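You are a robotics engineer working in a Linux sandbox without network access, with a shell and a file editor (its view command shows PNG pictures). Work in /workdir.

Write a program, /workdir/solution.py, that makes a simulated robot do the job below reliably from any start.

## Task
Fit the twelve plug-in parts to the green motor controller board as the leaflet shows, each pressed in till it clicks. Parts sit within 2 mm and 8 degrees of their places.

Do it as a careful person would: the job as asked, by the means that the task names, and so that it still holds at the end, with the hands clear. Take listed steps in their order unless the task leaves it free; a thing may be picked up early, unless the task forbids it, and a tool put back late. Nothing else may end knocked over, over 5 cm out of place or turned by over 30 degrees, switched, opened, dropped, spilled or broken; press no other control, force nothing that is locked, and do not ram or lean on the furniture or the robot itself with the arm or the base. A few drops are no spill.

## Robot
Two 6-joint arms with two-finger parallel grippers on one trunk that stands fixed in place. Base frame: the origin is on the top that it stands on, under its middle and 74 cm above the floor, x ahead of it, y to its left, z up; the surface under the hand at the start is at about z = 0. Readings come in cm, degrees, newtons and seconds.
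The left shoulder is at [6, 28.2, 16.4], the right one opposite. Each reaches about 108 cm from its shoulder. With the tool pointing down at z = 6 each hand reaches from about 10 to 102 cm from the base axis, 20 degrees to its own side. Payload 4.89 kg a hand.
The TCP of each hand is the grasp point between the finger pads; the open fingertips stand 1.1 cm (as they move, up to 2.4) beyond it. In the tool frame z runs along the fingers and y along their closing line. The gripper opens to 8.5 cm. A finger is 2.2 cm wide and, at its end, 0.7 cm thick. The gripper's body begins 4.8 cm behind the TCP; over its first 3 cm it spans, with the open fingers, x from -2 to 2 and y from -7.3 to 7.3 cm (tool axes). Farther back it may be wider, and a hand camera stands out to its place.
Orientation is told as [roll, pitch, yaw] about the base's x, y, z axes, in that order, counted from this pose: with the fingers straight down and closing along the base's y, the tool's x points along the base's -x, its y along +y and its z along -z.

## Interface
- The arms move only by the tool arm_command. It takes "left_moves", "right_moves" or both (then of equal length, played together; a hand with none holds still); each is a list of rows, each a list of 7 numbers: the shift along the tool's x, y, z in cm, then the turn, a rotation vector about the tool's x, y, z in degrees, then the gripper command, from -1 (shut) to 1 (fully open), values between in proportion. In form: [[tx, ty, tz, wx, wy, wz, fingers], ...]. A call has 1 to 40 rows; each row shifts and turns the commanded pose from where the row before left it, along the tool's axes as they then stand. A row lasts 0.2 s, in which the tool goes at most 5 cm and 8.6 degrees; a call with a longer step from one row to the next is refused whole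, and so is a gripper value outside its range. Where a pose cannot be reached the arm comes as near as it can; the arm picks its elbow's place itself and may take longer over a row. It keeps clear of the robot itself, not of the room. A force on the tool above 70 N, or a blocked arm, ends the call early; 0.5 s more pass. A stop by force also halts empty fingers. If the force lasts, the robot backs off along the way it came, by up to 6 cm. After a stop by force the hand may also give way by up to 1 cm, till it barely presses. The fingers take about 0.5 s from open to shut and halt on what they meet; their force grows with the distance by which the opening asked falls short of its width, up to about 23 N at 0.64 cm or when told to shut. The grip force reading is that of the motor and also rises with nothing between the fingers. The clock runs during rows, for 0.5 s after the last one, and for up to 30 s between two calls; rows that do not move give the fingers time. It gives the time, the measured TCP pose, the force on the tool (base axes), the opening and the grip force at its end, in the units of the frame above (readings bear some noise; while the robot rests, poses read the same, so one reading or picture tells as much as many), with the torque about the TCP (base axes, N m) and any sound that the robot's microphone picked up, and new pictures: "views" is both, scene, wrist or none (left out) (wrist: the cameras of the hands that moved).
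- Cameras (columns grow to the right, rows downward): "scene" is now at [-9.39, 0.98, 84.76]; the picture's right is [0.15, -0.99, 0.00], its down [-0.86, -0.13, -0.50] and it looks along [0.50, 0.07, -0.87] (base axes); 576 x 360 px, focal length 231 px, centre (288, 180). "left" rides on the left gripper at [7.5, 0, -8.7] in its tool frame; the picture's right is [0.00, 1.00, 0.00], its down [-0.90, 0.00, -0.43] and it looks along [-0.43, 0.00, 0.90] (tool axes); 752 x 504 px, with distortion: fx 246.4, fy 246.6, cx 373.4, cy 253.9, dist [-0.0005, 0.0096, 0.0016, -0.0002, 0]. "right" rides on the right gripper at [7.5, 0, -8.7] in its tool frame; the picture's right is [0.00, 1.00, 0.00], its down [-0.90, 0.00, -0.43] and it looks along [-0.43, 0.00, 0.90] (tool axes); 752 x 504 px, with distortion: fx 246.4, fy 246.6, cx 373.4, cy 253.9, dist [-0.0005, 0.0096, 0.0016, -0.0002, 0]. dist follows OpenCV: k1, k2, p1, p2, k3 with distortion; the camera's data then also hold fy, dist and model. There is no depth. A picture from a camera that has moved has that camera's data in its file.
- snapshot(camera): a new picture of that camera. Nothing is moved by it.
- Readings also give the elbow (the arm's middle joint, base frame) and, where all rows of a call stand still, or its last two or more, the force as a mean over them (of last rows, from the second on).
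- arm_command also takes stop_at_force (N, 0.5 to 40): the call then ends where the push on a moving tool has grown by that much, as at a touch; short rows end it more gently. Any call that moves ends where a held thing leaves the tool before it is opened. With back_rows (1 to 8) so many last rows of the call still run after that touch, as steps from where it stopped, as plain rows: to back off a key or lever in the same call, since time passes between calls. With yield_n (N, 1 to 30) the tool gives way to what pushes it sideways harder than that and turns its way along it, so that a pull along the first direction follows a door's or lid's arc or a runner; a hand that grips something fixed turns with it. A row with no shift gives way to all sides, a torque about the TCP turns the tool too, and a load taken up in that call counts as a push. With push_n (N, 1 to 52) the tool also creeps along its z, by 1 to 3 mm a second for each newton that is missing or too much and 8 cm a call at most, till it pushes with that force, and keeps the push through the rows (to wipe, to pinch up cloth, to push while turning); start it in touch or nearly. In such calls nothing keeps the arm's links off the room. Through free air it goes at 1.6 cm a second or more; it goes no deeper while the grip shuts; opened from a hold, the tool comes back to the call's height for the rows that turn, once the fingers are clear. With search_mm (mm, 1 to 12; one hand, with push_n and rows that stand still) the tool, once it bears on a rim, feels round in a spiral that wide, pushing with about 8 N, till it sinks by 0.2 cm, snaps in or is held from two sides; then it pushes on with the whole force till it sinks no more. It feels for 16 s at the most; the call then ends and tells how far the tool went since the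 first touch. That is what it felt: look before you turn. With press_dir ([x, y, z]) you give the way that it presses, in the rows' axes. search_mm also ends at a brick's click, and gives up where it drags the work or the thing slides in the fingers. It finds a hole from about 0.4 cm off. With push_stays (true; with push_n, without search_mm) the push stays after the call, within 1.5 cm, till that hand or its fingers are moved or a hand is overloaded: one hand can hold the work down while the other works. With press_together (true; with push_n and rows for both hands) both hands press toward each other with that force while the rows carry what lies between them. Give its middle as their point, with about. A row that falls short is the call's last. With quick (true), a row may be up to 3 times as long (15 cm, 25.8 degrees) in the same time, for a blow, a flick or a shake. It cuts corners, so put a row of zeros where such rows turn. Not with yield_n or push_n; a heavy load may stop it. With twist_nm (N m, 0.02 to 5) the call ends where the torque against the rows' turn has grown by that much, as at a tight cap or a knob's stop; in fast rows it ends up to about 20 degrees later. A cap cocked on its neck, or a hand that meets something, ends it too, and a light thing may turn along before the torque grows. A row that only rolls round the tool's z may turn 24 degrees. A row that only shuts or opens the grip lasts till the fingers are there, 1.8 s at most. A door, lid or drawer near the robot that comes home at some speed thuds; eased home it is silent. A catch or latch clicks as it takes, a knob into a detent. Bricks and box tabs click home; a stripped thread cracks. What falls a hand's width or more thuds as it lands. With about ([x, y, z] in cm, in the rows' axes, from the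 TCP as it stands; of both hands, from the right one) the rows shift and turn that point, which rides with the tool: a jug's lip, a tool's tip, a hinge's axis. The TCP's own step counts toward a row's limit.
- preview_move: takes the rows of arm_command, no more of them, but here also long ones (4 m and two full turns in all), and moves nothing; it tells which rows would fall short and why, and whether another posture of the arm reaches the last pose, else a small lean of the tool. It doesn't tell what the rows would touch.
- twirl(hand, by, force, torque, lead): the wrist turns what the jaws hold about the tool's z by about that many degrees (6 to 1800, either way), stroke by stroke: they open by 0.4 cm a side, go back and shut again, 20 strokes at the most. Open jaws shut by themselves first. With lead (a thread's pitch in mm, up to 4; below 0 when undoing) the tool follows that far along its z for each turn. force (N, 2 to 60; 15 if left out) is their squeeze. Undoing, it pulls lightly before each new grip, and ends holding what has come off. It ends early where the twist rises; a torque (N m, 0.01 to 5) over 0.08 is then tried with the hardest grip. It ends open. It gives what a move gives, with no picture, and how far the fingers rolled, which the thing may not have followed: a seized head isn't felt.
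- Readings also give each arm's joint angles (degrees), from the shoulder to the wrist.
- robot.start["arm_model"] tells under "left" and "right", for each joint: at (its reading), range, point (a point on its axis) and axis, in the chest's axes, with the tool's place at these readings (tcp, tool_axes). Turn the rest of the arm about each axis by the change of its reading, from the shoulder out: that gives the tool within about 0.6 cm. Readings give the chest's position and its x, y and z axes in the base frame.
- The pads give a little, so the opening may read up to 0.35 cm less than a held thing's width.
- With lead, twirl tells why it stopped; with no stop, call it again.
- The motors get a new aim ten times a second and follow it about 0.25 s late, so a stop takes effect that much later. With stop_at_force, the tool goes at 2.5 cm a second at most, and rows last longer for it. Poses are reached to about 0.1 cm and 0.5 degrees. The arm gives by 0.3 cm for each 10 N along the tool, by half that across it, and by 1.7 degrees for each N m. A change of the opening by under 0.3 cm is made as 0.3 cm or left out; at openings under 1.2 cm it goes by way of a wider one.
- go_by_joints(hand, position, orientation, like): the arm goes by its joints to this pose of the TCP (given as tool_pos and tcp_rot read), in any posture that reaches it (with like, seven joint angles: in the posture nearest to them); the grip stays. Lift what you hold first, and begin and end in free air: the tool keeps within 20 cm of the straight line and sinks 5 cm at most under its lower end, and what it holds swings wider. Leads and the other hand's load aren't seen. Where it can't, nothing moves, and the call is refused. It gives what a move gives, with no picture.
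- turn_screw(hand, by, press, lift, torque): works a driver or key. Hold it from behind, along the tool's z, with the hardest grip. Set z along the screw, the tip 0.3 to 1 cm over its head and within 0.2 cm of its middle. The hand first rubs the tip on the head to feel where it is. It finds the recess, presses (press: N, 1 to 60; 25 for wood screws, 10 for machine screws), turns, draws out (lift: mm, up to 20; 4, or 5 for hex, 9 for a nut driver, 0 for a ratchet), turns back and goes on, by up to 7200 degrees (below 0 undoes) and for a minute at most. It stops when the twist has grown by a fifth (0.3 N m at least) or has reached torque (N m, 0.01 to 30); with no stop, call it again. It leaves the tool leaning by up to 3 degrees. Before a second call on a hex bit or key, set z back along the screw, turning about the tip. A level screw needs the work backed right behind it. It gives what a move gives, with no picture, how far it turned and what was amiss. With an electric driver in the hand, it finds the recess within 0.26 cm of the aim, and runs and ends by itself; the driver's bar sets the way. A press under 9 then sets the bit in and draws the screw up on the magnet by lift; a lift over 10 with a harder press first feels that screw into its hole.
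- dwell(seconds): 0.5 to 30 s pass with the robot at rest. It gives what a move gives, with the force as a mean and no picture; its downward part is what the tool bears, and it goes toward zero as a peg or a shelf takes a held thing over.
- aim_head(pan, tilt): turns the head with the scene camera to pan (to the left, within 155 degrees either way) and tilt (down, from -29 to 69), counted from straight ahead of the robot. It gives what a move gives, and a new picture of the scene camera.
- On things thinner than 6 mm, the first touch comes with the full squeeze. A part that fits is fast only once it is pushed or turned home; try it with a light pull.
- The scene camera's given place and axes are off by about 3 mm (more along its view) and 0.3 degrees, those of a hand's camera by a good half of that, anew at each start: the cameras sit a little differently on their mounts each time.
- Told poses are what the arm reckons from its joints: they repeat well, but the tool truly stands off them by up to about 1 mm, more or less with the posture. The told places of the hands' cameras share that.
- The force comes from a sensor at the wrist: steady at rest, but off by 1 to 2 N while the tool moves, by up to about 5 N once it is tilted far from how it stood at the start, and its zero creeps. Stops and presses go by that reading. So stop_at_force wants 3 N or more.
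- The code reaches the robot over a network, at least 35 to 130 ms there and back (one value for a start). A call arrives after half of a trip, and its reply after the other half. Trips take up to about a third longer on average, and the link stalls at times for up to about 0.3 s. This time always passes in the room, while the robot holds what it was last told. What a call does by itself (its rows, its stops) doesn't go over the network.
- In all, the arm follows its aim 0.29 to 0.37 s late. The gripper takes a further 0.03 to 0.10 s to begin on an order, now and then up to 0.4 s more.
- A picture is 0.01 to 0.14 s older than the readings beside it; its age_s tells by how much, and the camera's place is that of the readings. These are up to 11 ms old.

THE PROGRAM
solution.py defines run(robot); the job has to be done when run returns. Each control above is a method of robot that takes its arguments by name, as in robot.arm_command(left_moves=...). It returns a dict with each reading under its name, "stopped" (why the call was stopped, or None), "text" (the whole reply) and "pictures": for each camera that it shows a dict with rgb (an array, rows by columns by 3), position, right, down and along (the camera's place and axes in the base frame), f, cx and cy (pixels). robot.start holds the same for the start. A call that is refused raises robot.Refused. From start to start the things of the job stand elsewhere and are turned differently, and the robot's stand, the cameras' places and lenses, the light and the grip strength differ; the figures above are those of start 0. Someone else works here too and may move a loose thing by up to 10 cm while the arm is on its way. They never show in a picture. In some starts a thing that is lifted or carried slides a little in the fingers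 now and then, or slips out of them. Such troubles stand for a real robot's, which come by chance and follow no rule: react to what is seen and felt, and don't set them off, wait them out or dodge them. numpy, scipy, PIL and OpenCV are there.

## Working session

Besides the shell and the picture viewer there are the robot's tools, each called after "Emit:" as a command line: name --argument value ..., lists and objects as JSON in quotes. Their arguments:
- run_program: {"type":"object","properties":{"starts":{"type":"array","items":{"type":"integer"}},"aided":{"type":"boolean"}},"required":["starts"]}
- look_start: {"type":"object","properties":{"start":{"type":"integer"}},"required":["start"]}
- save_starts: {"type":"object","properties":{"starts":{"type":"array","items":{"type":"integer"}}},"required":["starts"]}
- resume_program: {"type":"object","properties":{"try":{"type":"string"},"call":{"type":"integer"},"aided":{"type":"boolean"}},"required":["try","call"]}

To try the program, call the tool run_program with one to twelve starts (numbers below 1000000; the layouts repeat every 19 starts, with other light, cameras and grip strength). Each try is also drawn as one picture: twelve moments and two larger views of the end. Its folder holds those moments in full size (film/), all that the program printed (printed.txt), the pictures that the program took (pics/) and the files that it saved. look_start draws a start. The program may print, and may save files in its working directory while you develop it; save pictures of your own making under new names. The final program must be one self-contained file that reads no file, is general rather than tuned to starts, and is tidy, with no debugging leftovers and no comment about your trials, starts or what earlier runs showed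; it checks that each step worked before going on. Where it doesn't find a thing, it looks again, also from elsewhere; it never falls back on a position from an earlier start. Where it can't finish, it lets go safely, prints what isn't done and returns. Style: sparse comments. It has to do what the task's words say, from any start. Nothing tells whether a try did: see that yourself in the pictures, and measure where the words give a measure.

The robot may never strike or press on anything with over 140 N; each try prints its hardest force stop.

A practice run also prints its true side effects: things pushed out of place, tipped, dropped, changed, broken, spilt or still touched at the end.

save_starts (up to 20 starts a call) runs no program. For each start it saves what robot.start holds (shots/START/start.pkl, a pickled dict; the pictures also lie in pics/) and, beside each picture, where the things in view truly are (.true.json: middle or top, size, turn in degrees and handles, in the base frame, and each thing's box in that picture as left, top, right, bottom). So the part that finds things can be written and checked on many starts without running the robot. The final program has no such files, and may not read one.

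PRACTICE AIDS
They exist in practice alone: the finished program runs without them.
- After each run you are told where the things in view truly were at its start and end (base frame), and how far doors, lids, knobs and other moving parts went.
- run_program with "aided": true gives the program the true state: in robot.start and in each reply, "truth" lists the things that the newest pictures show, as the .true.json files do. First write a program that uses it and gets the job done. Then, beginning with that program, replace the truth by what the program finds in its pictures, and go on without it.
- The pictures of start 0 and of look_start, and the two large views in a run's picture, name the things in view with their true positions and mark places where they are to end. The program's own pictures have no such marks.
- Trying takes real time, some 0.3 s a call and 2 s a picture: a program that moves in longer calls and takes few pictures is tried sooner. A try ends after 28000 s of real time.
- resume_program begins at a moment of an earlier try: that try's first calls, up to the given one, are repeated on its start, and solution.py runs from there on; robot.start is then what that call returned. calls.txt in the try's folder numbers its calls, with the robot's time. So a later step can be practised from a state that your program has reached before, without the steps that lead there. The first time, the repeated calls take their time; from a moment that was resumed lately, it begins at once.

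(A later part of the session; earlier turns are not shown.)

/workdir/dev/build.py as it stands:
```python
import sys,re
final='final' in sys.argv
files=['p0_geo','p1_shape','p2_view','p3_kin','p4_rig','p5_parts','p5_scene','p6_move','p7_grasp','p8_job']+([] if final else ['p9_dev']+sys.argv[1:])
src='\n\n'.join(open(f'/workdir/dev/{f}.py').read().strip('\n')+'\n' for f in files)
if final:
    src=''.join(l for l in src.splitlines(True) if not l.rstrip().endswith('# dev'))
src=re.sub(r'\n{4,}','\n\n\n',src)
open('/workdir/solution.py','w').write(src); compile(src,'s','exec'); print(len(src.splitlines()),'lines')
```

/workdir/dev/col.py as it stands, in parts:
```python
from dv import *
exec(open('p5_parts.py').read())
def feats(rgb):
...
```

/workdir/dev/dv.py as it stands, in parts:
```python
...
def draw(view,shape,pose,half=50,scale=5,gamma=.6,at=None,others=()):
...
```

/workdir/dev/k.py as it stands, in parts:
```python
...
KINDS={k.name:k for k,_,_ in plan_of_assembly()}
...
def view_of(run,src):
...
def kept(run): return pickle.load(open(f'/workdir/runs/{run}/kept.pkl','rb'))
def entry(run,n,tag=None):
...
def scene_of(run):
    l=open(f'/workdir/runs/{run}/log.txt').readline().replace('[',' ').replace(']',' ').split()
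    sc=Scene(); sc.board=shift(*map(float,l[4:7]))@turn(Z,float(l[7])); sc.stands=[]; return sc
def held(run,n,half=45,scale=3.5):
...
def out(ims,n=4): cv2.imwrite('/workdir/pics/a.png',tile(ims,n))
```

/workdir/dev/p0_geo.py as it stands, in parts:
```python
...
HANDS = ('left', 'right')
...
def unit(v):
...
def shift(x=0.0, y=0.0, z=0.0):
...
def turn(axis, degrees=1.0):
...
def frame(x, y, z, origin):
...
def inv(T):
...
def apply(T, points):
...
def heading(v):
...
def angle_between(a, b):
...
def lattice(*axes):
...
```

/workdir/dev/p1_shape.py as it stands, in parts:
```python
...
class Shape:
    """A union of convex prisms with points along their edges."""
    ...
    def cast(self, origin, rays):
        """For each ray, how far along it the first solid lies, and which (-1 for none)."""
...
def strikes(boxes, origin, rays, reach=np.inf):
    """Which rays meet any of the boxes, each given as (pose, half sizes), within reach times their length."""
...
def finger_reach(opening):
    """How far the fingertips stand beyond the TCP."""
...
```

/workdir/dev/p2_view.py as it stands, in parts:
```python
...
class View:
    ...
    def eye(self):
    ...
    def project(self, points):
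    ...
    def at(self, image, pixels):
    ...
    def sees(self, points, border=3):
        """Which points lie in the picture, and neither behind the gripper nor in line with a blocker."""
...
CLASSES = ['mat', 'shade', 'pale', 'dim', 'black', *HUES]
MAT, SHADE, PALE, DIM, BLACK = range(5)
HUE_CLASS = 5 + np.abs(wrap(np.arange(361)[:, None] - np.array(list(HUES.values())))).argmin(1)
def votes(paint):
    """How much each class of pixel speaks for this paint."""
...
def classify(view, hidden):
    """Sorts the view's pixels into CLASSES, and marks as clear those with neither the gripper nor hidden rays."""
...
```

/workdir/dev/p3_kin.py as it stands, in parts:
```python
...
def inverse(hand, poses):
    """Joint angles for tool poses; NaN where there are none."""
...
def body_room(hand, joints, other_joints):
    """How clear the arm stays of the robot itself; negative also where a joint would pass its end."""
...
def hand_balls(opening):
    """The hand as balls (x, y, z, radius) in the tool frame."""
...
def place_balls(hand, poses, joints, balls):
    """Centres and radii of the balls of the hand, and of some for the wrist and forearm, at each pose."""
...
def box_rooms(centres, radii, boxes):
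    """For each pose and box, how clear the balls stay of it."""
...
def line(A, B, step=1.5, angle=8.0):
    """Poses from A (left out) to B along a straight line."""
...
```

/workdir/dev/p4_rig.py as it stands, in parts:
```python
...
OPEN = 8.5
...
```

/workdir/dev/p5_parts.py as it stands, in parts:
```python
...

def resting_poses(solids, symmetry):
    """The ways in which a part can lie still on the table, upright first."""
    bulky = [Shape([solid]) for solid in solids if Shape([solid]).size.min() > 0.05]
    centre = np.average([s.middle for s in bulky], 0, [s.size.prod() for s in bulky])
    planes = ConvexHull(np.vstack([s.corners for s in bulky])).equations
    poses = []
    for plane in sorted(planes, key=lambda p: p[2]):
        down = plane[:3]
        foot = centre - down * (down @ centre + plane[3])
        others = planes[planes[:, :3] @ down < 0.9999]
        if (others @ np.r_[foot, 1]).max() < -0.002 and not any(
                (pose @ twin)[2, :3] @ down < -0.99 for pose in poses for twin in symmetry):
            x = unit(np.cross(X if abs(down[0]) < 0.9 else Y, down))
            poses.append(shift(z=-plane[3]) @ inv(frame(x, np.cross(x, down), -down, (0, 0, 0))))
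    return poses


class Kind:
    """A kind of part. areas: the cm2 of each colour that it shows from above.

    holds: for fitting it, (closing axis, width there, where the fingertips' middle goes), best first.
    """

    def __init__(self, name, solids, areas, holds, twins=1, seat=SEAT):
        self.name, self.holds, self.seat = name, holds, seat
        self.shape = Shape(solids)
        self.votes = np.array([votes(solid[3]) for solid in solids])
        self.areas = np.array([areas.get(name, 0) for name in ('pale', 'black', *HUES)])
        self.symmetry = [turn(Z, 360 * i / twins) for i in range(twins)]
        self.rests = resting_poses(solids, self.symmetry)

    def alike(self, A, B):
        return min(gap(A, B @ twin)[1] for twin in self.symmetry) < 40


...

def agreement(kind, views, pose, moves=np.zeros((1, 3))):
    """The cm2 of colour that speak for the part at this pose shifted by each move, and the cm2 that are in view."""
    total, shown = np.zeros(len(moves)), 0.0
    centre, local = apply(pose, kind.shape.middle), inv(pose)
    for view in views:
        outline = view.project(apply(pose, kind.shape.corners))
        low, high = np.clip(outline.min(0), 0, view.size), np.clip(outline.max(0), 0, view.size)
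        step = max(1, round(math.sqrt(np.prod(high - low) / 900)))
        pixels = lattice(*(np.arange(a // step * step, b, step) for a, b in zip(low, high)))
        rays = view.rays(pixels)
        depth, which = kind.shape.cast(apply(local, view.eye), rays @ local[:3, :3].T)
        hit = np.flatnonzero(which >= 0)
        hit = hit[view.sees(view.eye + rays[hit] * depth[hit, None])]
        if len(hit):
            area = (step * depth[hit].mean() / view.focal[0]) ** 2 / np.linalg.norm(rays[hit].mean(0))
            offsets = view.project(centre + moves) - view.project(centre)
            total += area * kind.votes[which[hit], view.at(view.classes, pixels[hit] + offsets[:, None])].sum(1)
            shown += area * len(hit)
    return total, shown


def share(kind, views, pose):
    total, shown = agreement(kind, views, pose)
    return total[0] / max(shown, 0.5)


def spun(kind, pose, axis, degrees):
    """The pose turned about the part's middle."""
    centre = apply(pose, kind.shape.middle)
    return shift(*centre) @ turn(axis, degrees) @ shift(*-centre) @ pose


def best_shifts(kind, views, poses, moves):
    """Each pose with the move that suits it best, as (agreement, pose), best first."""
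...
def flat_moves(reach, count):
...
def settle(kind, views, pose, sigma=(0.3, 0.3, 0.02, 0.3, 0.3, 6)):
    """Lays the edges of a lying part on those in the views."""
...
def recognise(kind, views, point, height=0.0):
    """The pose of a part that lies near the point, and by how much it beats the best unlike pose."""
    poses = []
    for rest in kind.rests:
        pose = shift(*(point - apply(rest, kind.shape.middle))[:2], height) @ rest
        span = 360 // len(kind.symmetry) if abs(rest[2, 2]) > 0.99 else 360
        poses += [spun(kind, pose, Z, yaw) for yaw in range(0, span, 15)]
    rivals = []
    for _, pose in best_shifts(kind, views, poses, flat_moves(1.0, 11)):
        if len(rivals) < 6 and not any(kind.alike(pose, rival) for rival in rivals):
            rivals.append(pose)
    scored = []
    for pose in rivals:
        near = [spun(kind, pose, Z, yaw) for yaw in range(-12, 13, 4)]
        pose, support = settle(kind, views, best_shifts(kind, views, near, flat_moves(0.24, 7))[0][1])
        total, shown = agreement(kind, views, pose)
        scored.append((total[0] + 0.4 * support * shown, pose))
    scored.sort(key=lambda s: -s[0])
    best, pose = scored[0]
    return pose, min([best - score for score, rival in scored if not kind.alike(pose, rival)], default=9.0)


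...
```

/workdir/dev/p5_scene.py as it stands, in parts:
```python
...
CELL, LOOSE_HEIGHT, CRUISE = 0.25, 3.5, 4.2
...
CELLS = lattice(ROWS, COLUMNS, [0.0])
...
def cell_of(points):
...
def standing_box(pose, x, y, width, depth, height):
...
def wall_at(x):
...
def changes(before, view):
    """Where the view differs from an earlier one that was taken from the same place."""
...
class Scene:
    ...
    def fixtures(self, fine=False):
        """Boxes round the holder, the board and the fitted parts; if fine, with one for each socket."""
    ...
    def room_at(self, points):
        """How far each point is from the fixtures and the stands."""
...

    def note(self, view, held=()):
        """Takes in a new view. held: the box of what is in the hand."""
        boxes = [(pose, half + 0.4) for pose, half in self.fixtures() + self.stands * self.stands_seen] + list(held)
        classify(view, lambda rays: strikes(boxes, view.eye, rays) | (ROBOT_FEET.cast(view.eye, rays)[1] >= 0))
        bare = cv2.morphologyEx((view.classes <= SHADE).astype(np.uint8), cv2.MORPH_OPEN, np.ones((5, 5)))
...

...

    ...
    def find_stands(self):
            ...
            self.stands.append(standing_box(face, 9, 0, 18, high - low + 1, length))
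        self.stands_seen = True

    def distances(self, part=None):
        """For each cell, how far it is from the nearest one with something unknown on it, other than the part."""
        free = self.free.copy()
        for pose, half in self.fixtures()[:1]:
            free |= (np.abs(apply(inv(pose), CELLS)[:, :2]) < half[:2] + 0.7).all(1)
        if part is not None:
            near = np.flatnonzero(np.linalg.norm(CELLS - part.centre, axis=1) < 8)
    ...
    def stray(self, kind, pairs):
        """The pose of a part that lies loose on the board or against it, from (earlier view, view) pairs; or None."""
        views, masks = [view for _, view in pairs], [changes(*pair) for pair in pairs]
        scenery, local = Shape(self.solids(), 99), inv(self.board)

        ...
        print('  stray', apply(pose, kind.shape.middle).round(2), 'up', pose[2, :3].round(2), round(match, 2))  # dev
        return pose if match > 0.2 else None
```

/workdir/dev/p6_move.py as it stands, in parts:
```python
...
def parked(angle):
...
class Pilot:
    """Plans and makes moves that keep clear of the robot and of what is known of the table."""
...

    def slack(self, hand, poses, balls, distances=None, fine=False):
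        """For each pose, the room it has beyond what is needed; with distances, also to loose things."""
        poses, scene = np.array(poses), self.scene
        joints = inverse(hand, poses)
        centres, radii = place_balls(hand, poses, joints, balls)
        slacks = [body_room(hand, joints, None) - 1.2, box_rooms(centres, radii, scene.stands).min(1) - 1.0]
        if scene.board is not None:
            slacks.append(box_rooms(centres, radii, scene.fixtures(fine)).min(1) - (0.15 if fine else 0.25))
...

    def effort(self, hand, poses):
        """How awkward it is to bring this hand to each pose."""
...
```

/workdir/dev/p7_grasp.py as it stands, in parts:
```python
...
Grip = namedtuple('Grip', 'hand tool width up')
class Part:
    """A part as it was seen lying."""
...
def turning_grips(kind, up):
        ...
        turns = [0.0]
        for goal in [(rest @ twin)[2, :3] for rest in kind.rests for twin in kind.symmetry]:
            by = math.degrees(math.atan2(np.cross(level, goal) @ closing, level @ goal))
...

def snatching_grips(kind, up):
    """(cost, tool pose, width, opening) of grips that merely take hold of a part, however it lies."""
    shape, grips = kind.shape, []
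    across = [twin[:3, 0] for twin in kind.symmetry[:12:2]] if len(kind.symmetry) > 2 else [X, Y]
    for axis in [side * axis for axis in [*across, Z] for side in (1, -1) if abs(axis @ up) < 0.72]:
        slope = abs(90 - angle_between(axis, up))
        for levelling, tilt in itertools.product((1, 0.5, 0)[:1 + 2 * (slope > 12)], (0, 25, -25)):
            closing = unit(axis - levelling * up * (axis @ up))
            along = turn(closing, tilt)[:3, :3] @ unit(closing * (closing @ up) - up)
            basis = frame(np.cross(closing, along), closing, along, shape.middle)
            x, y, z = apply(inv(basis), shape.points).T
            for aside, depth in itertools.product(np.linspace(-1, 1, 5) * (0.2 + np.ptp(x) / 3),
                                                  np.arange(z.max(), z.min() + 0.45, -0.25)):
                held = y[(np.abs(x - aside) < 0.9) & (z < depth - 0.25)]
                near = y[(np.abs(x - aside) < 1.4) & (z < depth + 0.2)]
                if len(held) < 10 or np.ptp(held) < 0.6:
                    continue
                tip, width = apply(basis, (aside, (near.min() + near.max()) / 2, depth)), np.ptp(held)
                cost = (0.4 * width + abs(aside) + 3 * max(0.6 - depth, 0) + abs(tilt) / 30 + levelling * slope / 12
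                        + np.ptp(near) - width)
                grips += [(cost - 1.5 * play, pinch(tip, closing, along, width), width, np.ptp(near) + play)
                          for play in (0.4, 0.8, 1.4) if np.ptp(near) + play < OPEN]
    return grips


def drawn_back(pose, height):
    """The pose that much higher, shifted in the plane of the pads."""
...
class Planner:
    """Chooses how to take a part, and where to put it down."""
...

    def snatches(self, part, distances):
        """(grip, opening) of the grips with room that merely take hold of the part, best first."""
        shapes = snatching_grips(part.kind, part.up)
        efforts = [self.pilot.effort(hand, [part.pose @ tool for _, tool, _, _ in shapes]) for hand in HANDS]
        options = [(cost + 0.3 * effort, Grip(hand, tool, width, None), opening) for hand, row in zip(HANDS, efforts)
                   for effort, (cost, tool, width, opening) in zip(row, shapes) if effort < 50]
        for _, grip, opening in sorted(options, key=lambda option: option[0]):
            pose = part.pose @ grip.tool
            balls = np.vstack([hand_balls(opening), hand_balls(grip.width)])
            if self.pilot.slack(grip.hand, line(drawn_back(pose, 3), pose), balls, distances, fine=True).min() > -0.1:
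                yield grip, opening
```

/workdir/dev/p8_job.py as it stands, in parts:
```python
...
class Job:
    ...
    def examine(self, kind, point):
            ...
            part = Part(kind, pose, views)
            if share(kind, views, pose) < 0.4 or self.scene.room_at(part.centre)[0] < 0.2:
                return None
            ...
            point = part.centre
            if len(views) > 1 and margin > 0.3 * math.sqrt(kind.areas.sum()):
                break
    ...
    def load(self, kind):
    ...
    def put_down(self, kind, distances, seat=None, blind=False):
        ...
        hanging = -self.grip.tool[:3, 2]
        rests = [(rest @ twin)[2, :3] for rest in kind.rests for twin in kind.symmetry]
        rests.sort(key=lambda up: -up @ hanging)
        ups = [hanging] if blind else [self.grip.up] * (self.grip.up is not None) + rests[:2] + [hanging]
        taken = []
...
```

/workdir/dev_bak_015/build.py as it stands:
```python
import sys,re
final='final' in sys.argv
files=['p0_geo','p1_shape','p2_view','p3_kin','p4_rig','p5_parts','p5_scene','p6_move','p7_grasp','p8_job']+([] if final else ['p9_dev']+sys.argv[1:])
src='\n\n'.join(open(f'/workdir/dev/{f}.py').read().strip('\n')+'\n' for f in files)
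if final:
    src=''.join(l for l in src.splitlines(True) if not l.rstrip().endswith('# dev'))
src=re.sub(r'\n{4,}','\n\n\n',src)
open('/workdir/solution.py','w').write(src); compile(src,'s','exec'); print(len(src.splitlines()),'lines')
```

View /workdir/pics/a.png

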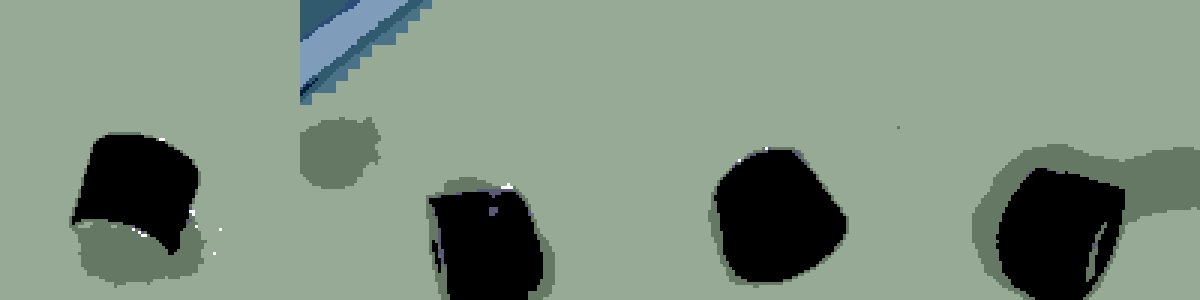

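```bash
cd /workdir/dev; python - <<'E'
def sub(f,a,b,cnt=1):
    s=open(f).read(); assert s.count(a)>=1,(f,a); open(f,'w').write(s.replace(a,b,cnt))
def between(f,a,b,new):
    s=open(f).read(); i=s.index(a); j=s.index(b,i) if b else len(s); open(f,'w').write(s[:i]+new+s[j:])
between('p5_parts.py','def resting_poses','class Kind','''def resting_poses(solids, symmetry, tipping):
    """The ways in which a part lies still on the table unless tipped by that angle, upright first."""
    bulky = [Shape([solid]) for solid in solids if Shape([solid]).size.min() > 0.05]
    centre = np.average([s.middle for s in bulky], 0, [s.size.prod() for s in bulky])
    corners = np.vstack([s.corners for s in bulky])
    poses = []
    for plane in sorted(ConvexHull(corners).equations, key=lambda p: p[2]):
        down = plane[:3]
        x = unit(np.cross(X if abs(down[0]) < 0.9 else Y, down))
        pose = shift(z=-plane[3]) @ inv(frame(x, np.cross(x, down), -down, (0, 0, 0)))
        points, middle = apply(pose, corners), apply(pose, centre)
        margin = -(ConvexHull(points[points[:, 2] < 1e-3, :2]).equations @ np.r_[middle[:2], 1]).max()
        if heading((middle[2], margin)) > tipping and not any(
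                (rest @ twin)[2, :3] @ down < -0.99 for rest in poses for twin in symmetry):
            poses.append(pose)
    return poses


''')
sub('p5_parts.py','''        self.rests = resting_poses(solids, self.symmetry)
''','''        self.rests = resting_poses(solids, self.symmetry, 0.5)
        self.firm_ups = [(rest @ twin)[2, :3] for rest in resting_poses(solids, self.symmetry, 6)
                         for twin in self.symmetry]
''')
sub('p5_parts.py','''        self.votes = np.array([votes(solid[3]) for solid in solids])
''','''        self.votes = np.array([votes(solid[3]) for solid in solids])
        self.wary_votes = np.where(np.isin(CLASSES, BACKDROP), np.minimum(self.votes, 0), self.votes)
''')
sub('p2_view.py','''MAT, SHADE''','''BACKDROP = ['pale', 'dim', 'black', 'green']
MAT, SHADE''')
between('p5_parts.py','def agreement','def spun','''def agreement(kind, views, pose, moves=np.zeros((1, 3)), wary=True):
    """The cm2 of colour that speak for the part at this pose shifted by each move, and the cm2 that are in view.

    wary: in front of the board or a leaflet, their own colours do not speak for it.
    """
    total, shown = np.zeros(len(moves)), 0.0
    centre, local = apply(pose, kind.shape.middle), inv(pose)
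    table = np.array([kind.wary_votes if wary else kind.votes, kind.votes])
    for view in views:
        outline = view.project(apply(pose, kind.shape.corners))
        low, high = np.clip(outline.min(0), 0, view.size), np.clip(outline.max(0), 0, view.size)
        step = max(1, round(math.sqrt(np.prod(high - low) / 900)))
        pixels = lattice(*(np.arange(a // step * step, b, step) for a, b in zip(low, high)))
        rays = view.rays(pixels)
        depth, which = kind.shape.cast(apply(local, view.eye), rays @ local[:3, :3].T)
        hit = np.flatnonzero(which >= 0)
        hit = hit[view.sees(view.eye + rays[hit] * depth[hit, None])]
        if len(hit):
            area = (step * depth[hit].mean() / view.focal[0]) ** 2 / np.linalg.norm(rays[hit].mean(0))
            moved = pixels[hit] + (view.project(centre + moves) - view.project(centre))[:, None]
            total += area * table[view.at(view.clear, moved).astype(int), which[hit], view.at(view.classes, moved)].sum(1)
            shown += area * len(hit)
    return total, shown


def share(kind, views, pose, wary=False):
    total, shown = agreement(kind, views, pose, wary=wary)
    return total[0] / max(shown, 0.5)


''')
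sub('p7_grasp.py','for goal in [(rest @ twin)[2, :3] for rest in kind.rests for twin in kind.symmetry]:','for goal in kind.firm_ups:')
sub('p8_job.py','''        rests = [(rest @ twin)[2, :3] for rest in kind.rests for twin in kind.symmetry]
        rests.sort(key=lambda up: -up @ hanging)
''','''        rests = sorted(kind.firm_ups, key=lambda up: -up @ hanging)
''')
E
cat > t9.py <<'E'
from k import *
np.set_printoptions(suppress=True, legacy='1.25', linewidth=200)
for k in KINDS.values(): print(k.name,[r[2,:3].round(2).tolist() for r in k.rests],len(k.firm_ups),np.unique(np.round([u[2] for u in k.firm_ups],2)))
def rec(kind, views, point):
    poses = []
    for rest in kind.rests:
        pose = shift(*(point - apply(rest, kind.shape.middle))[:2], 0) @ rest
        span = 360 // len(kind.symmetry) if abs(rest[2, 2]) > 0.99 else 360
        poses += [spun(kind, pose, Z, yaw) for yaw in range(0, span, 15)]
    rivals = []
    for _, pose in best_shifts(kind, views, poses, flat_moves(1.0, 11)):
        if len(rivals) < 6 and not any(kind.alike(pose, rival) for rival in rivals):
            rivals.append(pose)
    scored = []
    for pose in rivals:
        near = [spun(kind, pose, Z, yaw) for yaw in range(-12, 13, 4)]
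        pose, support = settle(kind, views, best_shifts(kind, views, near, flat_moves(0.24, 7))[0][1])
        total, shown = agreement(kind, views, pose)
        scored.append((total[0], support * shown, pose))
    return scored
res=[]
for run in ['015_start0','015_start1','015_start4','015_start7','015_start12','016_start8','016_start9']:
    K=kept(run); sc=scene_of(run)
    for a,b in zip(K,K[1:]):
        if a[0]=='look' and b[0]=='pick':
            k=KINDS[a[1]]
            if k.name in('display module','relay','processor module') and a[3][2,2]>.9: continue
            vs=[view_of(run,s) for s in a[2]]
            for v in vs: classify(v,lambda r:strikes([(p,h+.4) for p,h in sc.fixtures()],v.eye,r))
            c=apply(a[3],k.shape.middle)
            res.append((run,a[2][-1][0],k.name,a[3],[rec(k,[v],c) for v in vs[:2]],rec(k,vs[:2],c)))
pickle.dump(res,open('rec.pkl','wb'))
E
time python t9.py
```

```text
grey terminal block [[0.0, 0.0, 1.0], [0.0, 1.0, 0.0], [-1.0, 0.0, 0.0], [1.0, 0.0, 0.0], [0.0, -1.0, 0.0], [0.0, 0.0, -1.0]] 6 [-1.  0.  1.]
orange terminal block [[0.0, 0.0, 1.0], [0.0, 1.0, 0.0], [-1.0, 0.0, 0.0], [1.0, 0.0, 0.0], [0.0, -1.0, 0.0], [0.0, 0.0, -1.0]] 6 [-1.  0.  1.]
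green terminal block [[0.0, 0.0, 1.0], [0.0, 1.0, 0.0], [-1.0, 0.0, 0.0], [1.0, 0.0, 0.0], [0.0, -1.0, 0.0], [0.0, 0.0, -1.0]] 6 [-1.  0.  1.]
yellow fuse [[0.0, 0.0, 1.0], [0.0, 1.0, 0.0], [-1.0, 0.0, 0.0], [0.0, 0.0, -1.0]] 8 [-1.  0.  1.]
pink fuse [[0.0, 0.0, 1.0], [0.0, 1.0, 0.0], [-1.0, 0.0, 0.0], [0.0, 0.0, -1.0]] 8 [-1.  0.  1.]
processor module [[0.0, 0.0, 1.0], [0.93, 0.0, 0.37], [-0.93, 0.0, 0.37], [0.0, 1.0, -0.08], [-0.86, 0.0, -0.5], [0.86, 0.0, -0.5], [0.0, 0.0, -1.0]] 6 [-1.   -0.5   0.37  1.  ]
motor driver [[0.0, 0.0, 1.0], [0.0, 0.85, 0.52], [0.0, -0.85, 0.52], [0.0, 1.0, -0.07], [0.98, 0.0, -0.19], [-0.98, 0.0, -0.19], [0.0, -0.88, -0.47], [0.0, 0.8, -0.6], [0.0, 0.0, -1.0]] 8 [-1.   -0.6  -0.47 -0.19  0.52  1.  ]
relay [[0.0, 0.0, 1.0], [0.0, 1.0, 0.0], [1.0, 0.0, 0.0], [0.0, 0.0, -1.0]] 8 [-1.  0.  1.]
display module [[0.0, 0.0, 1.0], [0.0, 0.84, 0.54], [0.0, -0.84, 0.54], [0.0, 0.0, -1.0]] 3 [-1.    0.54  1.  ]
knob [[0.0, 0.0, 1.0], [-0.92, 0.38, 0.0], [0.0, 0.0, -1.0]] 72 [-1.  0.  1.]
real	9m7.383s
user	9m1.542s
sys	0m0.770s
```

```bash
cd /workdir/dev; cat > t10.py <<'E'
from k import *
import collections
res=pickle.load(open('rec.pkl','rb')); print(len(res))
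for w in (0,0.4,0.8,1.2,2,4):
    bad1=collections.Counter(); bad2=[]; marg=[]
    for run,n,name,P,singles,both in res:
        k=KINDS[name]
        for s in singles:
            if not k.alike(max(s,key=lambda x:x[0]+w*x[1])[2],P): bad1[name[:6]]+=1
        b=max(both,key=lambda x:x[0]+w*x[1])
        m=min([b[0]+w*b[1]-x[0]-w*x[1] for x in both if not k.alike(x[2],b[2])],default=9)/math.sqrt(k.areas.sum())
        if not k.alike(b[2],P): bad2.append((run[-3:],n,name[:6],round(m,2)))
        else: marg.append(m)
    print(w,sum(bad1.values()),dict(bad1),'| margins',np.percentile(marg,(5,15,30,50)).round(2),bad2)
E
python t10.py
```

```text
189
0 59 {'grey t': 25, 'orange': 13, 'green ': 9, 'yellow': 2, 'pink f': 2, 'knob': 8} | margins [0.06 0.18 0.3  0.46] [('rt0', 200, 'grey t', np.float64(0.06)), ('rt0', 242, 'grey t', np.float64(0.01)), ('rt0', 647, 'orange', np.float64(0.07)), ('rt0', 692, 'orange', np.float64(0.15)), ('t12', 449, 'yellow', np.float64(0.02)), ('rt8', 802, 'green ', np.float64(0.02)), ('rt9', 780, 'orange', np.float64(0.11)), ('rt9', 5067, 'knob', np.float64(0.04)), ('rt9', 5126, 'knob', np.float64(0.01)), ('rt9', 5185, 'knob', np.float64(0.02)), ('rt9', 5244, 'knob', np.float64(0.05)), ('rt9', 5295, 'knob', np.float64(0.06))]
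0.4 24 {'grey t': 10, 'orange': 2, 'green ': 1, 'pink f': 1, 'knob': 10} | margins [0.17 0.37 0.53 0.72] [('rt0', 200, 'grey t', np.float64(0.0)), ('rt9', 780, 'orange', np.float64(0.05)), ('rt9', 5067, 'knob', np.float64(0.21)), ('rt9', 5126, 'knob', np.float64(0.16)), ('rt9', 5185, 'knob', np.float64(0.18)), ('rt9', 5244, 'knob', np.float64(0.18)), ('rt9', 5295, 'knob', np.float64(0.12))]
0.8 17 {'grey t': 5, 'orange': 2, 'knob': 10} | margins [0.31 0.52 0.73 0.91] [('rt9', 5067, 'knob', np.float64(0.28)), ('rt9', 5126, 'knob', np.float64(0.25)), ('rt9', 5185, 'knob', np.float64(0.26)), ('rt9', 5244, 'knob', np.float64(0.25)), ('rt9', 5295, 'knob', np.float64(0.18))]
1.2 16 {'grey t': 5, 'orange': 1, 'knob': 10} | margins [0.46 0.68 0.87 1.19] [('rt9', 5067, 'knob', np.float64(0.34)), ('rt9', 5126, 'knob', np.float64(0.34)), ('rt9', 5185, 'knob', np.float64(0.35)), ('rt9', 5244, 'knob', np.float64(0.33)), ('rt9', 5295, 'knob', np.float64(0.24))]
2 16 {'grey t': 5, 'orange': 1, 'knob': 10} | margins [0.66 0.93 1.19 1.73] [('rt9', 780, 'orange', np.float64(0.04)), ('rt9', 5067, 'knob', np.float64(0.48)), ('rt9', 5126, 'knob', np.float64(0.51)), ('rt9', 5185, 'knob', np.float64(0.51)), ('rt9', 5244, 'knob', np.float64(0.48)), ('rt9', 5295, 'knob', np.float64(0.35))]
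4 15 {'grey t': 4, 'orange': 1, 'knob': 10} | margins [1.11 1.53 1.98 3.07] [('rt9', 780, 'orange', np.float64(0.63)), ('rt9', 5067, 'knob', np.float64(0.82)), ('rt9', 5126, 'knob', np.float64(0.95)), ('rt9', 5185, 'knob', np.float64(0.93)), ('rt9', 5244, 'knob', np.float64(0.85)), ('rt9', 5295, 'knob', np.float64(0.64))]
```

```bash
cd /workdir/dev; cat > ed.py <<'E'
def sub(f,a,b,cnt=1):
    s=open(f).read(); assert s.count(a)>=1,(f,a); open(f,'w').write(s.replace(a,b,cnt))
def between(f,a,b,new):
    s=open(f).read(); i=s.index(a); j=s.index(b,i) if b else len(s); open(f,'w').write(s[:i]+new+s[j:])
E
python - <<'E'
from ed import *
sub('p5_parts.py','total[0] + 0.4 * support * shown','total[0] + 1.5 * support * shown')
sub('p8_job.py','margin > 0.3 * math.sqrt','margin > 0.7 * math.sqrt')
sub('p5_parts.py','default=9.0)','default=99.0)')
sub('p5_parts.py','''def share(kind, views, pose, wary=False):
    total, shown = agreement(kind, views, pose, wary=wary)''','''def share(kind, views, pose):
    total, shown = agreement(kind, views, pose, wary=False)''')
sub('p8_job.py',"self.scene.room_at(part.centre)[0] < 0.2:","self.scene.room_at(part.centre)[0] < 0.0:")
sub('p5_scene.py','''        for pose, half in self.fixtures()[:1]:
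            free |= (np.abs(apply(inv(pose), CELLS)[:, :2]) < half[:2] + 0.7).all(1)
''','''        free |= box_rooms(CELLS[:, None], 0.0, self.fixtures()[:1] + self.stands).min(1) < 0.9
''')
sub('p5_scene.py','''        views, masks = [view for _, view in pairs], [changes(*pair) for pair in pairs]
''','''        views = [view for _, view in pairs]
        masks = [changes(before, view) & ~(view.clear & (view.classes <= SHADE)) for before, view in pairs]
''')
sub('p5_scene.py','return pose if match > 0.2 else None','return pose if match > 0.6 and apply(pose, kind.shape.corners)[:, 2].min() > -0.6 else None')
sub('p5_scene.py','''        self.stands_seen = True
''','''        self.stands_seen = True
        print('foot', foot, [(round(p[1, 3] - h[1]), round(p[1, 3] + h[1])) for p, h in self.stands[1:]])  # dev
''')
between('p6_move.py','    def slack(','    def effort','''    def slack(self, hand, poses, balls, distances=None, fine=False):
        """For each pose, the room it has beyond what is needed; with distances, also to loose things."""
        joints = inverse(hand, poses)
        centres, radii = place_balls(hand, np.array(poses), joints, balls)
        return np.minimum(body_room(hand, joints, None) - 1.2, self.scene.slack(centres, radii, distances, fine))

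''')
sub('p5_scene.py','''    def note(self, view, held=()):''','''    def slack(self, centres, radii, distances, fine):
        """For each set of balls, the room it has beyond what is needed."""
        slacks = [box_rooms(centres, radii, self.stands).min(1) - (0.0 if fine else 1.0)]
        if self.board is not None:
            slacks.append(box_rooms(centres, radii, self.fixtures(fine)).min(1) - (0.15 if fine else 0.25))
        if distances is not None:
            over = np.maximum(centres[..., 2] - LOOSE_HEIGHT, 0)
            slacks.append((np.hypot(np.maximum(distances[cell_of(centres)], 0), over) - radii).min(1) - 0.25)
        return np.min(slacks, 0)

    def note(self, view, held=()):''')
between('p7_grasp.py','def snatching_grips','def drawn_back','''def snatching_grips(kind, up):
    """(cost, tool pose, width, opening) of grips that merely take hold of a part, however it lies."""
    shape, closings, grips = kind.shape, [], []
    for axis in [twin[:3, 0] for twin in kind.symmetry[:12:3]] + [Z] if len(kind.symmetry) > 2 else (X, Y, Z):
        slope, flat = abs(90 - angle_between(axis, up)), unit(axis - up * (axis @ up))
        closings += [(0.0, axis), (slope / 24, unit(axis + flat))] * (12 < slope < 46)
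        closings += [((slope + abs(yaw)) / 12, turn(up, yaw)[:3, :3] @ flat) for yaw in (0, 20, -20, 40, -40)
                     if slope < 46]
    for (skew, closing), tilt in itertools.product(closings, (0, 25, -25)):
        along = turn(closing, tilt)[:3, :3] @ unit(closing * (closing @ up) - up)
        basis = frame(np.cross(closing, along), closing, along, shape.middle)
        x, y, z = apply(inv(basis), shape.points).T
        for aside, depth in itertools.product(np.linspace(-1, 1, 7) * (0.2 + np.ptp(x) / 2),
                                              np.arange(z.max(), z.min() + 0.45, -0.3)):
            held = y[(np.abs(x - aside) < 0.9) & (z < depth - 0.25)]
            near = y[(np.abs(x - aside) < 1.4) & (z < depth + 0.2)]
            if len(held) < 10 or np.ptp(held) < 0.6:
                continue
            width, span = np.ptp(held), np.ptp(near)
            cost = skew + span - 0.6 * width + abs(aside) + 3 * max(0.6 - depth, 0) + abs(tilt) / 30
            tool = basis @ shift(aside, near.min() + span / 2, depth - finger_reach(width))
            grips += [(cost - 1.5 * play, tool, width, span + play) for play in (0.4, 0.8, 1.4) if span + play < OPEN]
    return grips


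''')
between('p7_grasp.py','    def snatches',None,'''    def snatches(self, part, distances):
        """(grip, opening) of the grips with room that merely take hold of the part, best first."""
        shapes = snatching_grips(part.kind, part.up)
        corners = lattice((-1.1, 0, 1.1), (-1, 1), (1,))
        tips = np.array([apply(part.pose @ tool, corners * (1, opening / 2 + 0.75, finger_reach(opening)))
                         for _, tool, _, opening in shapes])
        shapes = list(itertools.compress(shapes, self.scene.slack(tips, 0.0, distances, True) > -0.1))
        options = []
        for hand, flip in itertools.product(HANDS, (np.eye(4), turn(Z, 180)) * bool(shapes)):
            efforts = self.pilot.effort(hand, [part.pose @ tool @ flip for _, tool, _, _ in shapes])
            options += [(cost + 0.3 * effort, Grip(hand, tool @ flip, width, None), opening)
                        for effort, (cost, tool, width, opening) in zip(efforts, shapes) if effort < 50]
        for _, grip, opening in sorted(options, key=lambda option: option[0])[:3000]:
            pose = part.pose @ grip.tool
            balls = np.vstack([hand_balls(opening), hand_balls(grip.width)])
            if self.pilot.slack(grip.hand, line(drawn_back(pose, 3), pose), balls, distances, fine=True).min() > -0.1:
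                yield grip, opening
''')
sub('k.py',"sc.stands=[]; return sc","sc.stands=[]; return sc")
sub('k.py',"l=open(f'/workdir/runs/{run}/log.txt').readline()","l=[x for x in open(f'/workdir/runs/{run}/log.txt') if ' board ' in x][0]")
E
cat > t11.py <<'E'
from k import *
import time
np.set_printoptions(suppress=True, legacy='1.25', linewidth=200)
for f in ('p6_move','p7_grasp'): exec(open(f'/workdir/dev/{f}.py').read())
class R:
    def joints(s,h): return parked(-60)
run='016_start9'
ims=[]
for n in (237,439,466,1242,2896):
    k,vs,P=entry(run,n,'look')
    sc=scene_of(run); foot=48.4
    sc.stands=[wall_at(foot+19),standing_box(shift(foot,14)@turn(Y,27),9,0,18,40,30)]; sc.stands_seen=True
    for v in vs: sc.note(v)
    P,m=recognise(k,vs,apply(P,k.shape.middle))
    ims.append(draw(vs[0],k.shape,P,half=50,scale=3))
    pl=Pilot(R(),sc); pn=Planner(pl)
    part=Part(k,P,vs); d=sc.distances(part)
    t=time.time()
    g=list(itertools.islice(pn.snatches(part,d),3))
    print(n,k.name,part.centre.round(1),round(m,1),round(share(k,vs,P),2),round(time.time()-t,1),[(x.hand,round(x.width,1),round(o,1),(P@x.tool)[:3,1].round(1),(apply(P@x.tool,(0,0,finger_reach(x.width)))-part.centre).round(1)) for x,o in g])
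out(ims,5)
E
python t11.py
```

```text
237 grey terminal block [47.2  5.6  0.8] 0.6 0.87 0.1 [('right', 2.1, 3.5, array([0.3, 1. , 0. ]), array([-0.3,  0.1, -0.5])), ('left', 2.1, 3.5, array([0.3, 1. , 0. ]), array([-0.3,  0.1, -0.5])), ('right', 2.1, 3.5, array([0.3, 1. , 0. ]), array([-0.6,  0.2, -0.5]))]
439 grey terminal block [47.2  5.6  0.8] 2.4 0.67 0.2 [('right', 2.1, 3.5, array([ 0.3,  1. , -0. ]), array([-0.3,  0.1, -0.5])), ('left', 2.1, 3.5, array([ 0.3,  1. , -0. ]), array([-0.3,  0.1, -0.5])), ('right', 2.1, 3.5, array([ 0.3,  1. , -0. ]), array([-0.6,  0.2, -0.5]))]
466 grey terminal block [47.2  5.6  0.8] 2.0 0.72 0.2 [('right', 2.1, 3.5, array([ 0.3,  1. , -0. ]), array([-0.3,  0.1, -0.5])), ('left', 2.1, 3.5, array([ 0.3,  1. , -0. ]), array([-0.3,  0.1, -0.5])), ('right', 2.1, 3.5, array([ 0.3,  1. , -0. ]), array([-0.6,  0.2, -0.5]))]
1242 yellow fuse [48.2 -0.8  0.6] 2.1 0.93 0.2 [('right', 2.0, 3.9, array([-0.2,  1. , -0. ]), array([-1.2, -0.3, -0.6])), ('left', 2.0, 3.9, array([-0.2,  1. , -0. ]), array([-1.2, -0.3, -0.6])), ('right', 2.0, 3.9, array([-0.2,  1. , -0. ]), array([-1.2, -0.3, -0.3]))]
2896 motor driver [47.9 18.   1.1] 0.1 0.64 0.2 [('left', 3.1, 4.6, array([-0.1,  1. , -0. ]), array([-0.5, -0. , -0.8])), ('left', 2.6, 3.4, array([-0.4,  0.9,  0. ]), array([-1.1, -0.5, -0.5])), ('left', 2.6, 4.0, array([-0.4,  0.9,  0. ]), array([-1.1, -0.5, -0.2]))]
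```

View /workdir/pics/a.png

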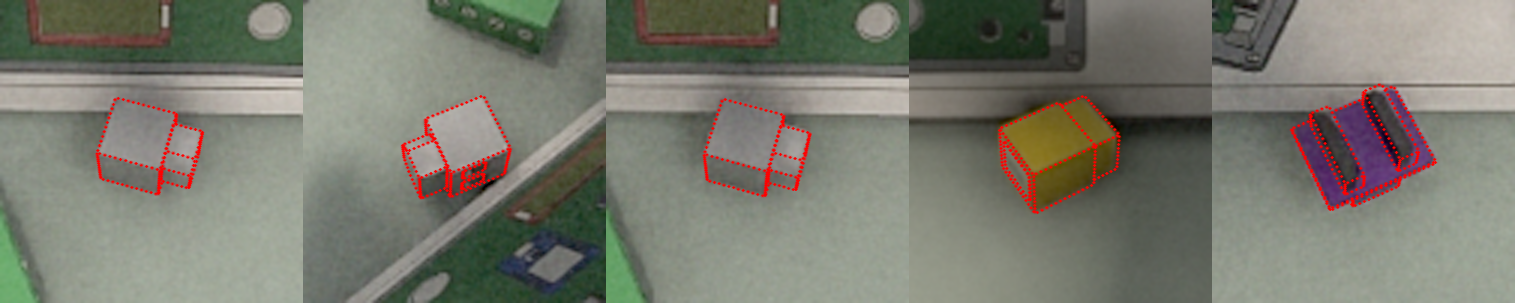

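```bash
cd /workdir/dev; python build.py d1
```

```text
2005 lines
```

Emit:
run_program --starts '[9,11,13]' --aided true

```text
start 9: the program ran to its end; ended at 4676 s after 3001 calls; force stops 1, the hardest at 70 N; side effects: none; picture: runs/017_start9/film.png
truly, at the start (base frame, cm): green terminal block middle [44.5, 9.4, 0.7], turned 25.0 degrees; orange terminal block middle [21.2, 11.1, 0.7], turned -51.0 degrees; grey terminal block middle [42.7, -5.3, 0.7], turned -161.0 degrees; pink fuse middle [31.9, 25.1, 0.7], turned 150.0 degrees; yellow fuse middle [44.4, -29.5, 0.7], turned -72.0 degrees; white relay middle [37.5, 29.6, 1.1], turned 167.0 degrees; white relay middle [41.9, -19.5, 1.1], turned 17.0 degrees; purple motor driver middle [15.7, -13.3, 1.1], turned 133.0 degrees; purple motor driver middle [40.7, 34.7, 1.1], turned -168.0 degrees; blue processor module middle [30.5, -28.4, 0.8], turned 37.0 degrees; red display module middle [17.9, -4.3, 0.9], turned 76.0 degrees; black knob middle [31.1, -13.6, 0.9], turned 21.0 degrees; leaflet middle [58.1, 14.3, 13.3], turned -91.0 degrees
truly, at the end (base frame, cm): green terminal block middle [38.4, 12.8, 3.5], turned -89.0 degrees; orange terminal block middle [38.4, 8.0, 3.5], turned -90.0 degrees; grey terminal block middle [38.4, 4.0, 3.5], turned -90.0 degrees; pink fuse middle [38.4, -0.2, 3.5], turned 90.0 degrees; yellow fuse middle [38.4, -4.0, 3.5], turned -90.0 degrees; white relay middle [33.6, 0.4, 4.1], turned -90.0 degrees; white relay middle [33.6, -4.0, 4.1], turned 90.0 degrees; purple motor driver middle [33.6, 14.0, 3.5], turned -90.0 degrees; purple motor driver middle [33.6, 10.0, 3.5], turned -90.0 degrees; blue processor module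 middle [33.4, 5.4, 3.2], turned -91.0 degrees; red display module middle [28.2, 10.6, 3.3], turned -90.0 degrees; black knob middle [28.0, 1.6, 3.9], turned -42.0 degrees; teal lithium cell middle [23.8, -60.8, 1.3], turned -90.0 degrees; teal lithium cell middle [23.8, -65.2, 1.3], turned -90.0 degrees; orange grip cover middle [42.8, -62.0, 1.0], turned -93.0 degrees; cream cell rest middle [23.8, -63.0, 0.5], turned -90.0 degrees
 hand): the held thi | 993 !DROP yellow fuse[5.1 0.4] | 1029 !the yellow fuse did not come away | 1311 !the left arm stopped: stopped in row 17 (left hand): the held th | 1420 !DROP processor module[ 2.5 -4. ] | 1680 !DROP motor driver[-12.    2.1] | 1789 !the left arm stopped: stopped in row 12 (left hand): the held th | 1928 !DROP motor driver[-11.4   0.3] | 2133 !DROP relay[7.3 4.6] | 2349 !DROP relay[12.  -0.5] | 2539 !DROP display module[-5.6 -4.4] | 2699 !DROP knob[-2.6  0.2] | 2742 !the left arm stopped: stopped in row 3 (left hand): the held thi | 2776 !the knob did not come away | 2805 !the knob did not come away | 2835 !the knob did not come away | 3001 All twelve parts are fitted.

start 11: the program ran to its end; ended at 4289 s after 2858 calls; force stops 0; side effects: none; picture: runs/017_start11/film.png
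truly, at the start (base frame, cm): green terminal block middle [12.4, -7.3, 0.7], turned -141.0 degrees; orange terminal block middle [45.8, 17.5, 0.7], turned -103.0 degrees; grey terminal block middle [37.5, 23.1, 0.7], turned 77.0 degrees; pink fuse middle [14.4, 1.4, 0.7], turned 32.0 degrees; yellow fuse middle [43.7, -8.2, 0.7], turned 174.0 degrees; white relay middle [29.0, 37.5, 1.1], turned -118.0 degrees; white relay middle [27.4, -26.3, 1.1], turned 97.0 degrees; purple motor driver middle [27.5, -17.8, 1.1], turned 109.0 degrees; purple motor driver middle [21.5, 31.3, 1.1], turned 41.0 degrees; blue processor module middle [41.3, -21.7, 0.8], turned 65.0 degrees; red display module middle [38.8, 37.1, 0.9], turned -165.0 degrees; black knob middle [28.2, -33.5, 0.9], turned -154.0 degrees; leaflet middle [58.9, 0.0, 13.3], turned -90.0 degrees; orange grip cover middle [42.8, -67.0, 1.0], turned -93.0 degrees; teal lithium cell middle [23.8, -65.8, 1.3], turned -90.0 degrees; cream cell rest middle [23.8, -68.0, 0.5], turned -90.0 degrees
truly, at the end (base frame, cm): green terminal block middle [38.4, 7.8, 3.5], turned -90.0 degrees; orange terminal block middle [38.4, 3.0, 3.5], turned -90.0 degrees; grey terminal block middle [38.4, -1.0, 3.5], turned -90.0 degrees; pink fuse middle [38.4, -5.2, 3.5], turned -90.0 degrees; white relay middle [33.6, -9.0, 4.1], turned 90.0 degrees; white relay middle [33.6, -4.6, 4.1], turned -90.0 degrees; purple motor driver middle [33.6, 5.0, 3.5], turned -90.0 degrees; purple motor driver middle [33.6, 9.0, 3.5], turned -90.0 degrees; blue processor module middle [33.4, 0.4, 3.2], turned -90.0 degrees; red display module middle [28.2, 5.6, 3.3], turned -89.0 degrees; black knob middle [28.0, -3.4, 3.9], turned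 -102.0 degrees; teal lithium cell middle [23.8, -65.8, 1.3], turned -90.0 degrees; orange grip cover middle [42.8, -67.0, 1.0], turned -93.0 degrees; teal lithium cell middle [23.8, -70.2, 1.3], turned -90.0 degrees; cream cell rest middle [23.8, -68.0, 0.5], turned -90.0 degrees
194 !DROP grey terminal block[0.8 5.5] | 445 !DROP orange terminal block[-1.9 -1.2] | 742 !DROP green terminal block[-7.7  5.8] | 834 !the left arm stopped: stopped in row 17 (left hand): the held thi | 1009 !DROP yellow fuse[12.   3.9] | 1206 !DROP pink fuse[5.3 5.7] | 1401 !DROP processor module[-8.7  2.8] | 1585 !DROP motor driver[-6.8  1.2] | 1786 !DROP motor driver[-5.6  6.5] | 1837 !the fingers met something on the way down | 1865 !the fingers met something on the way down | 2107 !DROP relay[-1.9 -7.2] | 2368 !DROP relay[8.8 1.1] | 2512 !DROP display module[-3.8 -7.4] | 2698 !DROP knob[ 8.9 -8. ] | 2858 All twelve parts are fitted.

start 13: the program ran to its end; ended at 5219 s after 3248 calls; force stops 0; side effects: none; picture: runs/017_start13/film.png
truly, at the start (base frame, cm): green terminal block middle [40.1, -11.7, 0.7], turned 24.0 degrees; orange terminal block middle [41.0, 30.9, 0.7], turned -31.0 degrees; grey terminal block middle [23.6, 23.1, 0.7], turned 82.0 degrees; pink fuse middle [26.5, 17.8, 0.7], turned 150.0 degrees; yellow fuse middle [16.7, -25.9, 0.7], turned -112.0 degrees; white relay middle [28.9, 39.3, 1.1], turned -176.0 degrees; white relay middle [27.4, -35.1, 1.1], turned 18.0 degrees; purple motor driver middle [10.5, -4.0, 1.1], turned 97.0 degrees; purple motor driver middle [39.3, 20.7, 1.1], turned -88.0 degrees; blue processor module middle [38.2, -37.4, 0.8], turned -102.0 degrees; red display module middle [13.7, 18.5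, 0.9], turned 172.0 degrees; black knob middle [11.5, -18.3, 0.9], turned -64.0 degrees; leaflet middle [53.9, 0.0, 13.3], turned -90.0 degrees; orange grip cover middle [37.8, -67.0, 1.0], turned -93.0 degrees; green main board middle [37.8, -78.0, 0.4], turned -86.0 degrees; white key board middle [26.8, -79.5, 1.3], turned -93.0 degrees
truly, at the end (base frame, cm): green terminal block middle [33.4, 7.8, 3.5], turned -89.0 degrees; orange terminal block middle [33.4, 3.0, 3.5], turned -90.0 degrees; grey terminal block middle [33.4, -1.0, 3.5], turned -90.0 degrees; pink fuse middle [33.4, -5.2, 3.5], turned -90.0 degrees; yellow fuse middle [33.4, -9.0, 3.5], turned 90.0 degrees; white relay middle [28.6, -9.0, 4.1], turned -90.0 degrees; white relay middle [28.6, -4.6, 4.1], turned -89.0 degrees; purple motor driver middle [28.6, 9.0, 3.5], turned -90.0 degrees; purple motor driver middle [28.6, 5.0, 3.5], turned -90.0 degrees; blue processor module middle [28.4, 0.4, 3.2], turned -89.0 degrees; red display module middle [23.2, 5.6, 3.4], turned -90.0 degrees; black knob middle [23.0, -3.4, 3.9], turned 135.0 degrees; orange grip cover middle [37.8, -67.0, 1.0], turned -93.0 degrees; teal lithium cell middle [18.8, -65.8, 1.3], turned -90.0 degrees; teal lithium cell middle [18.8, -70.2, 1.3], turned -90.0 degrees; cream cell rest middle [18.8, -68.0, 0.5], turned -90.0 degrees
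4 !DROP grey terminal block[-3.   4.8] | 522 !DROP orange terminal block[1.1 3.3] | 814 !DROP green terminal block[-9.8  1.8] | 1072 !DROP yellow fuse[11.8  4.3] | 1261 !DROP pink fuse[5.7 5.7] | 1407 !DROP processor module[-3.8 -1.6] | 1571 !DROP motor driver[-10.4   1.4] | 1767 !DROP motor driver[5.4 3.3] | 2003 !DROP relay[4.6 1.3] | 2228 !the left arm stopped: stopped in row 19 (left hand): the held th | 2353 !lost relay | 2496 !DROP relay[1.2 2.7] | 2726 !DROP display module[-2.6 -3. ] | 2890 !DROP knob[-0.4 -2.1] | 2928 !the knob did not come away | 2961 !the knob did not come away | 2995 !the knob did not come away | 3028 !the knob did not come away | 3248 All twelve parts are fitted.
```

```bash
cd /workdir; ls; ls runs | tail -20; wc -l dev/p*.py; df -h /workdir | tail -1
```

```text
dev
dev_bak_015
pics
runs
shots
solution.py
start0
011_start0
012_start0
013_start0
014_start0
014_start2
014_start3
014_start5
015_start0
015_start1
015_start10
015_start12
015_start4
015_start6
015_start7
015_start8
016_start8
016_start9
017_start11
017_start13
017_start9
    86 dev/p0_geo.py
    83 dev/p1_shape.py
   179 dev/p2_view.py
   157 dev/p3_kin.py
   135 dev/p4_rig.py
   247 dev/p5_parts.py
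   209 dev/p5_scene.py
   149 dev/p6_move.py
   215 dev/p7_grasp.py
   459 dev/p8_job.py
    49 dev/p9_dev.py
    31 dev/pfit.py
  1999 total
/dev/vda        252G  6.2G   75G   8% /
```

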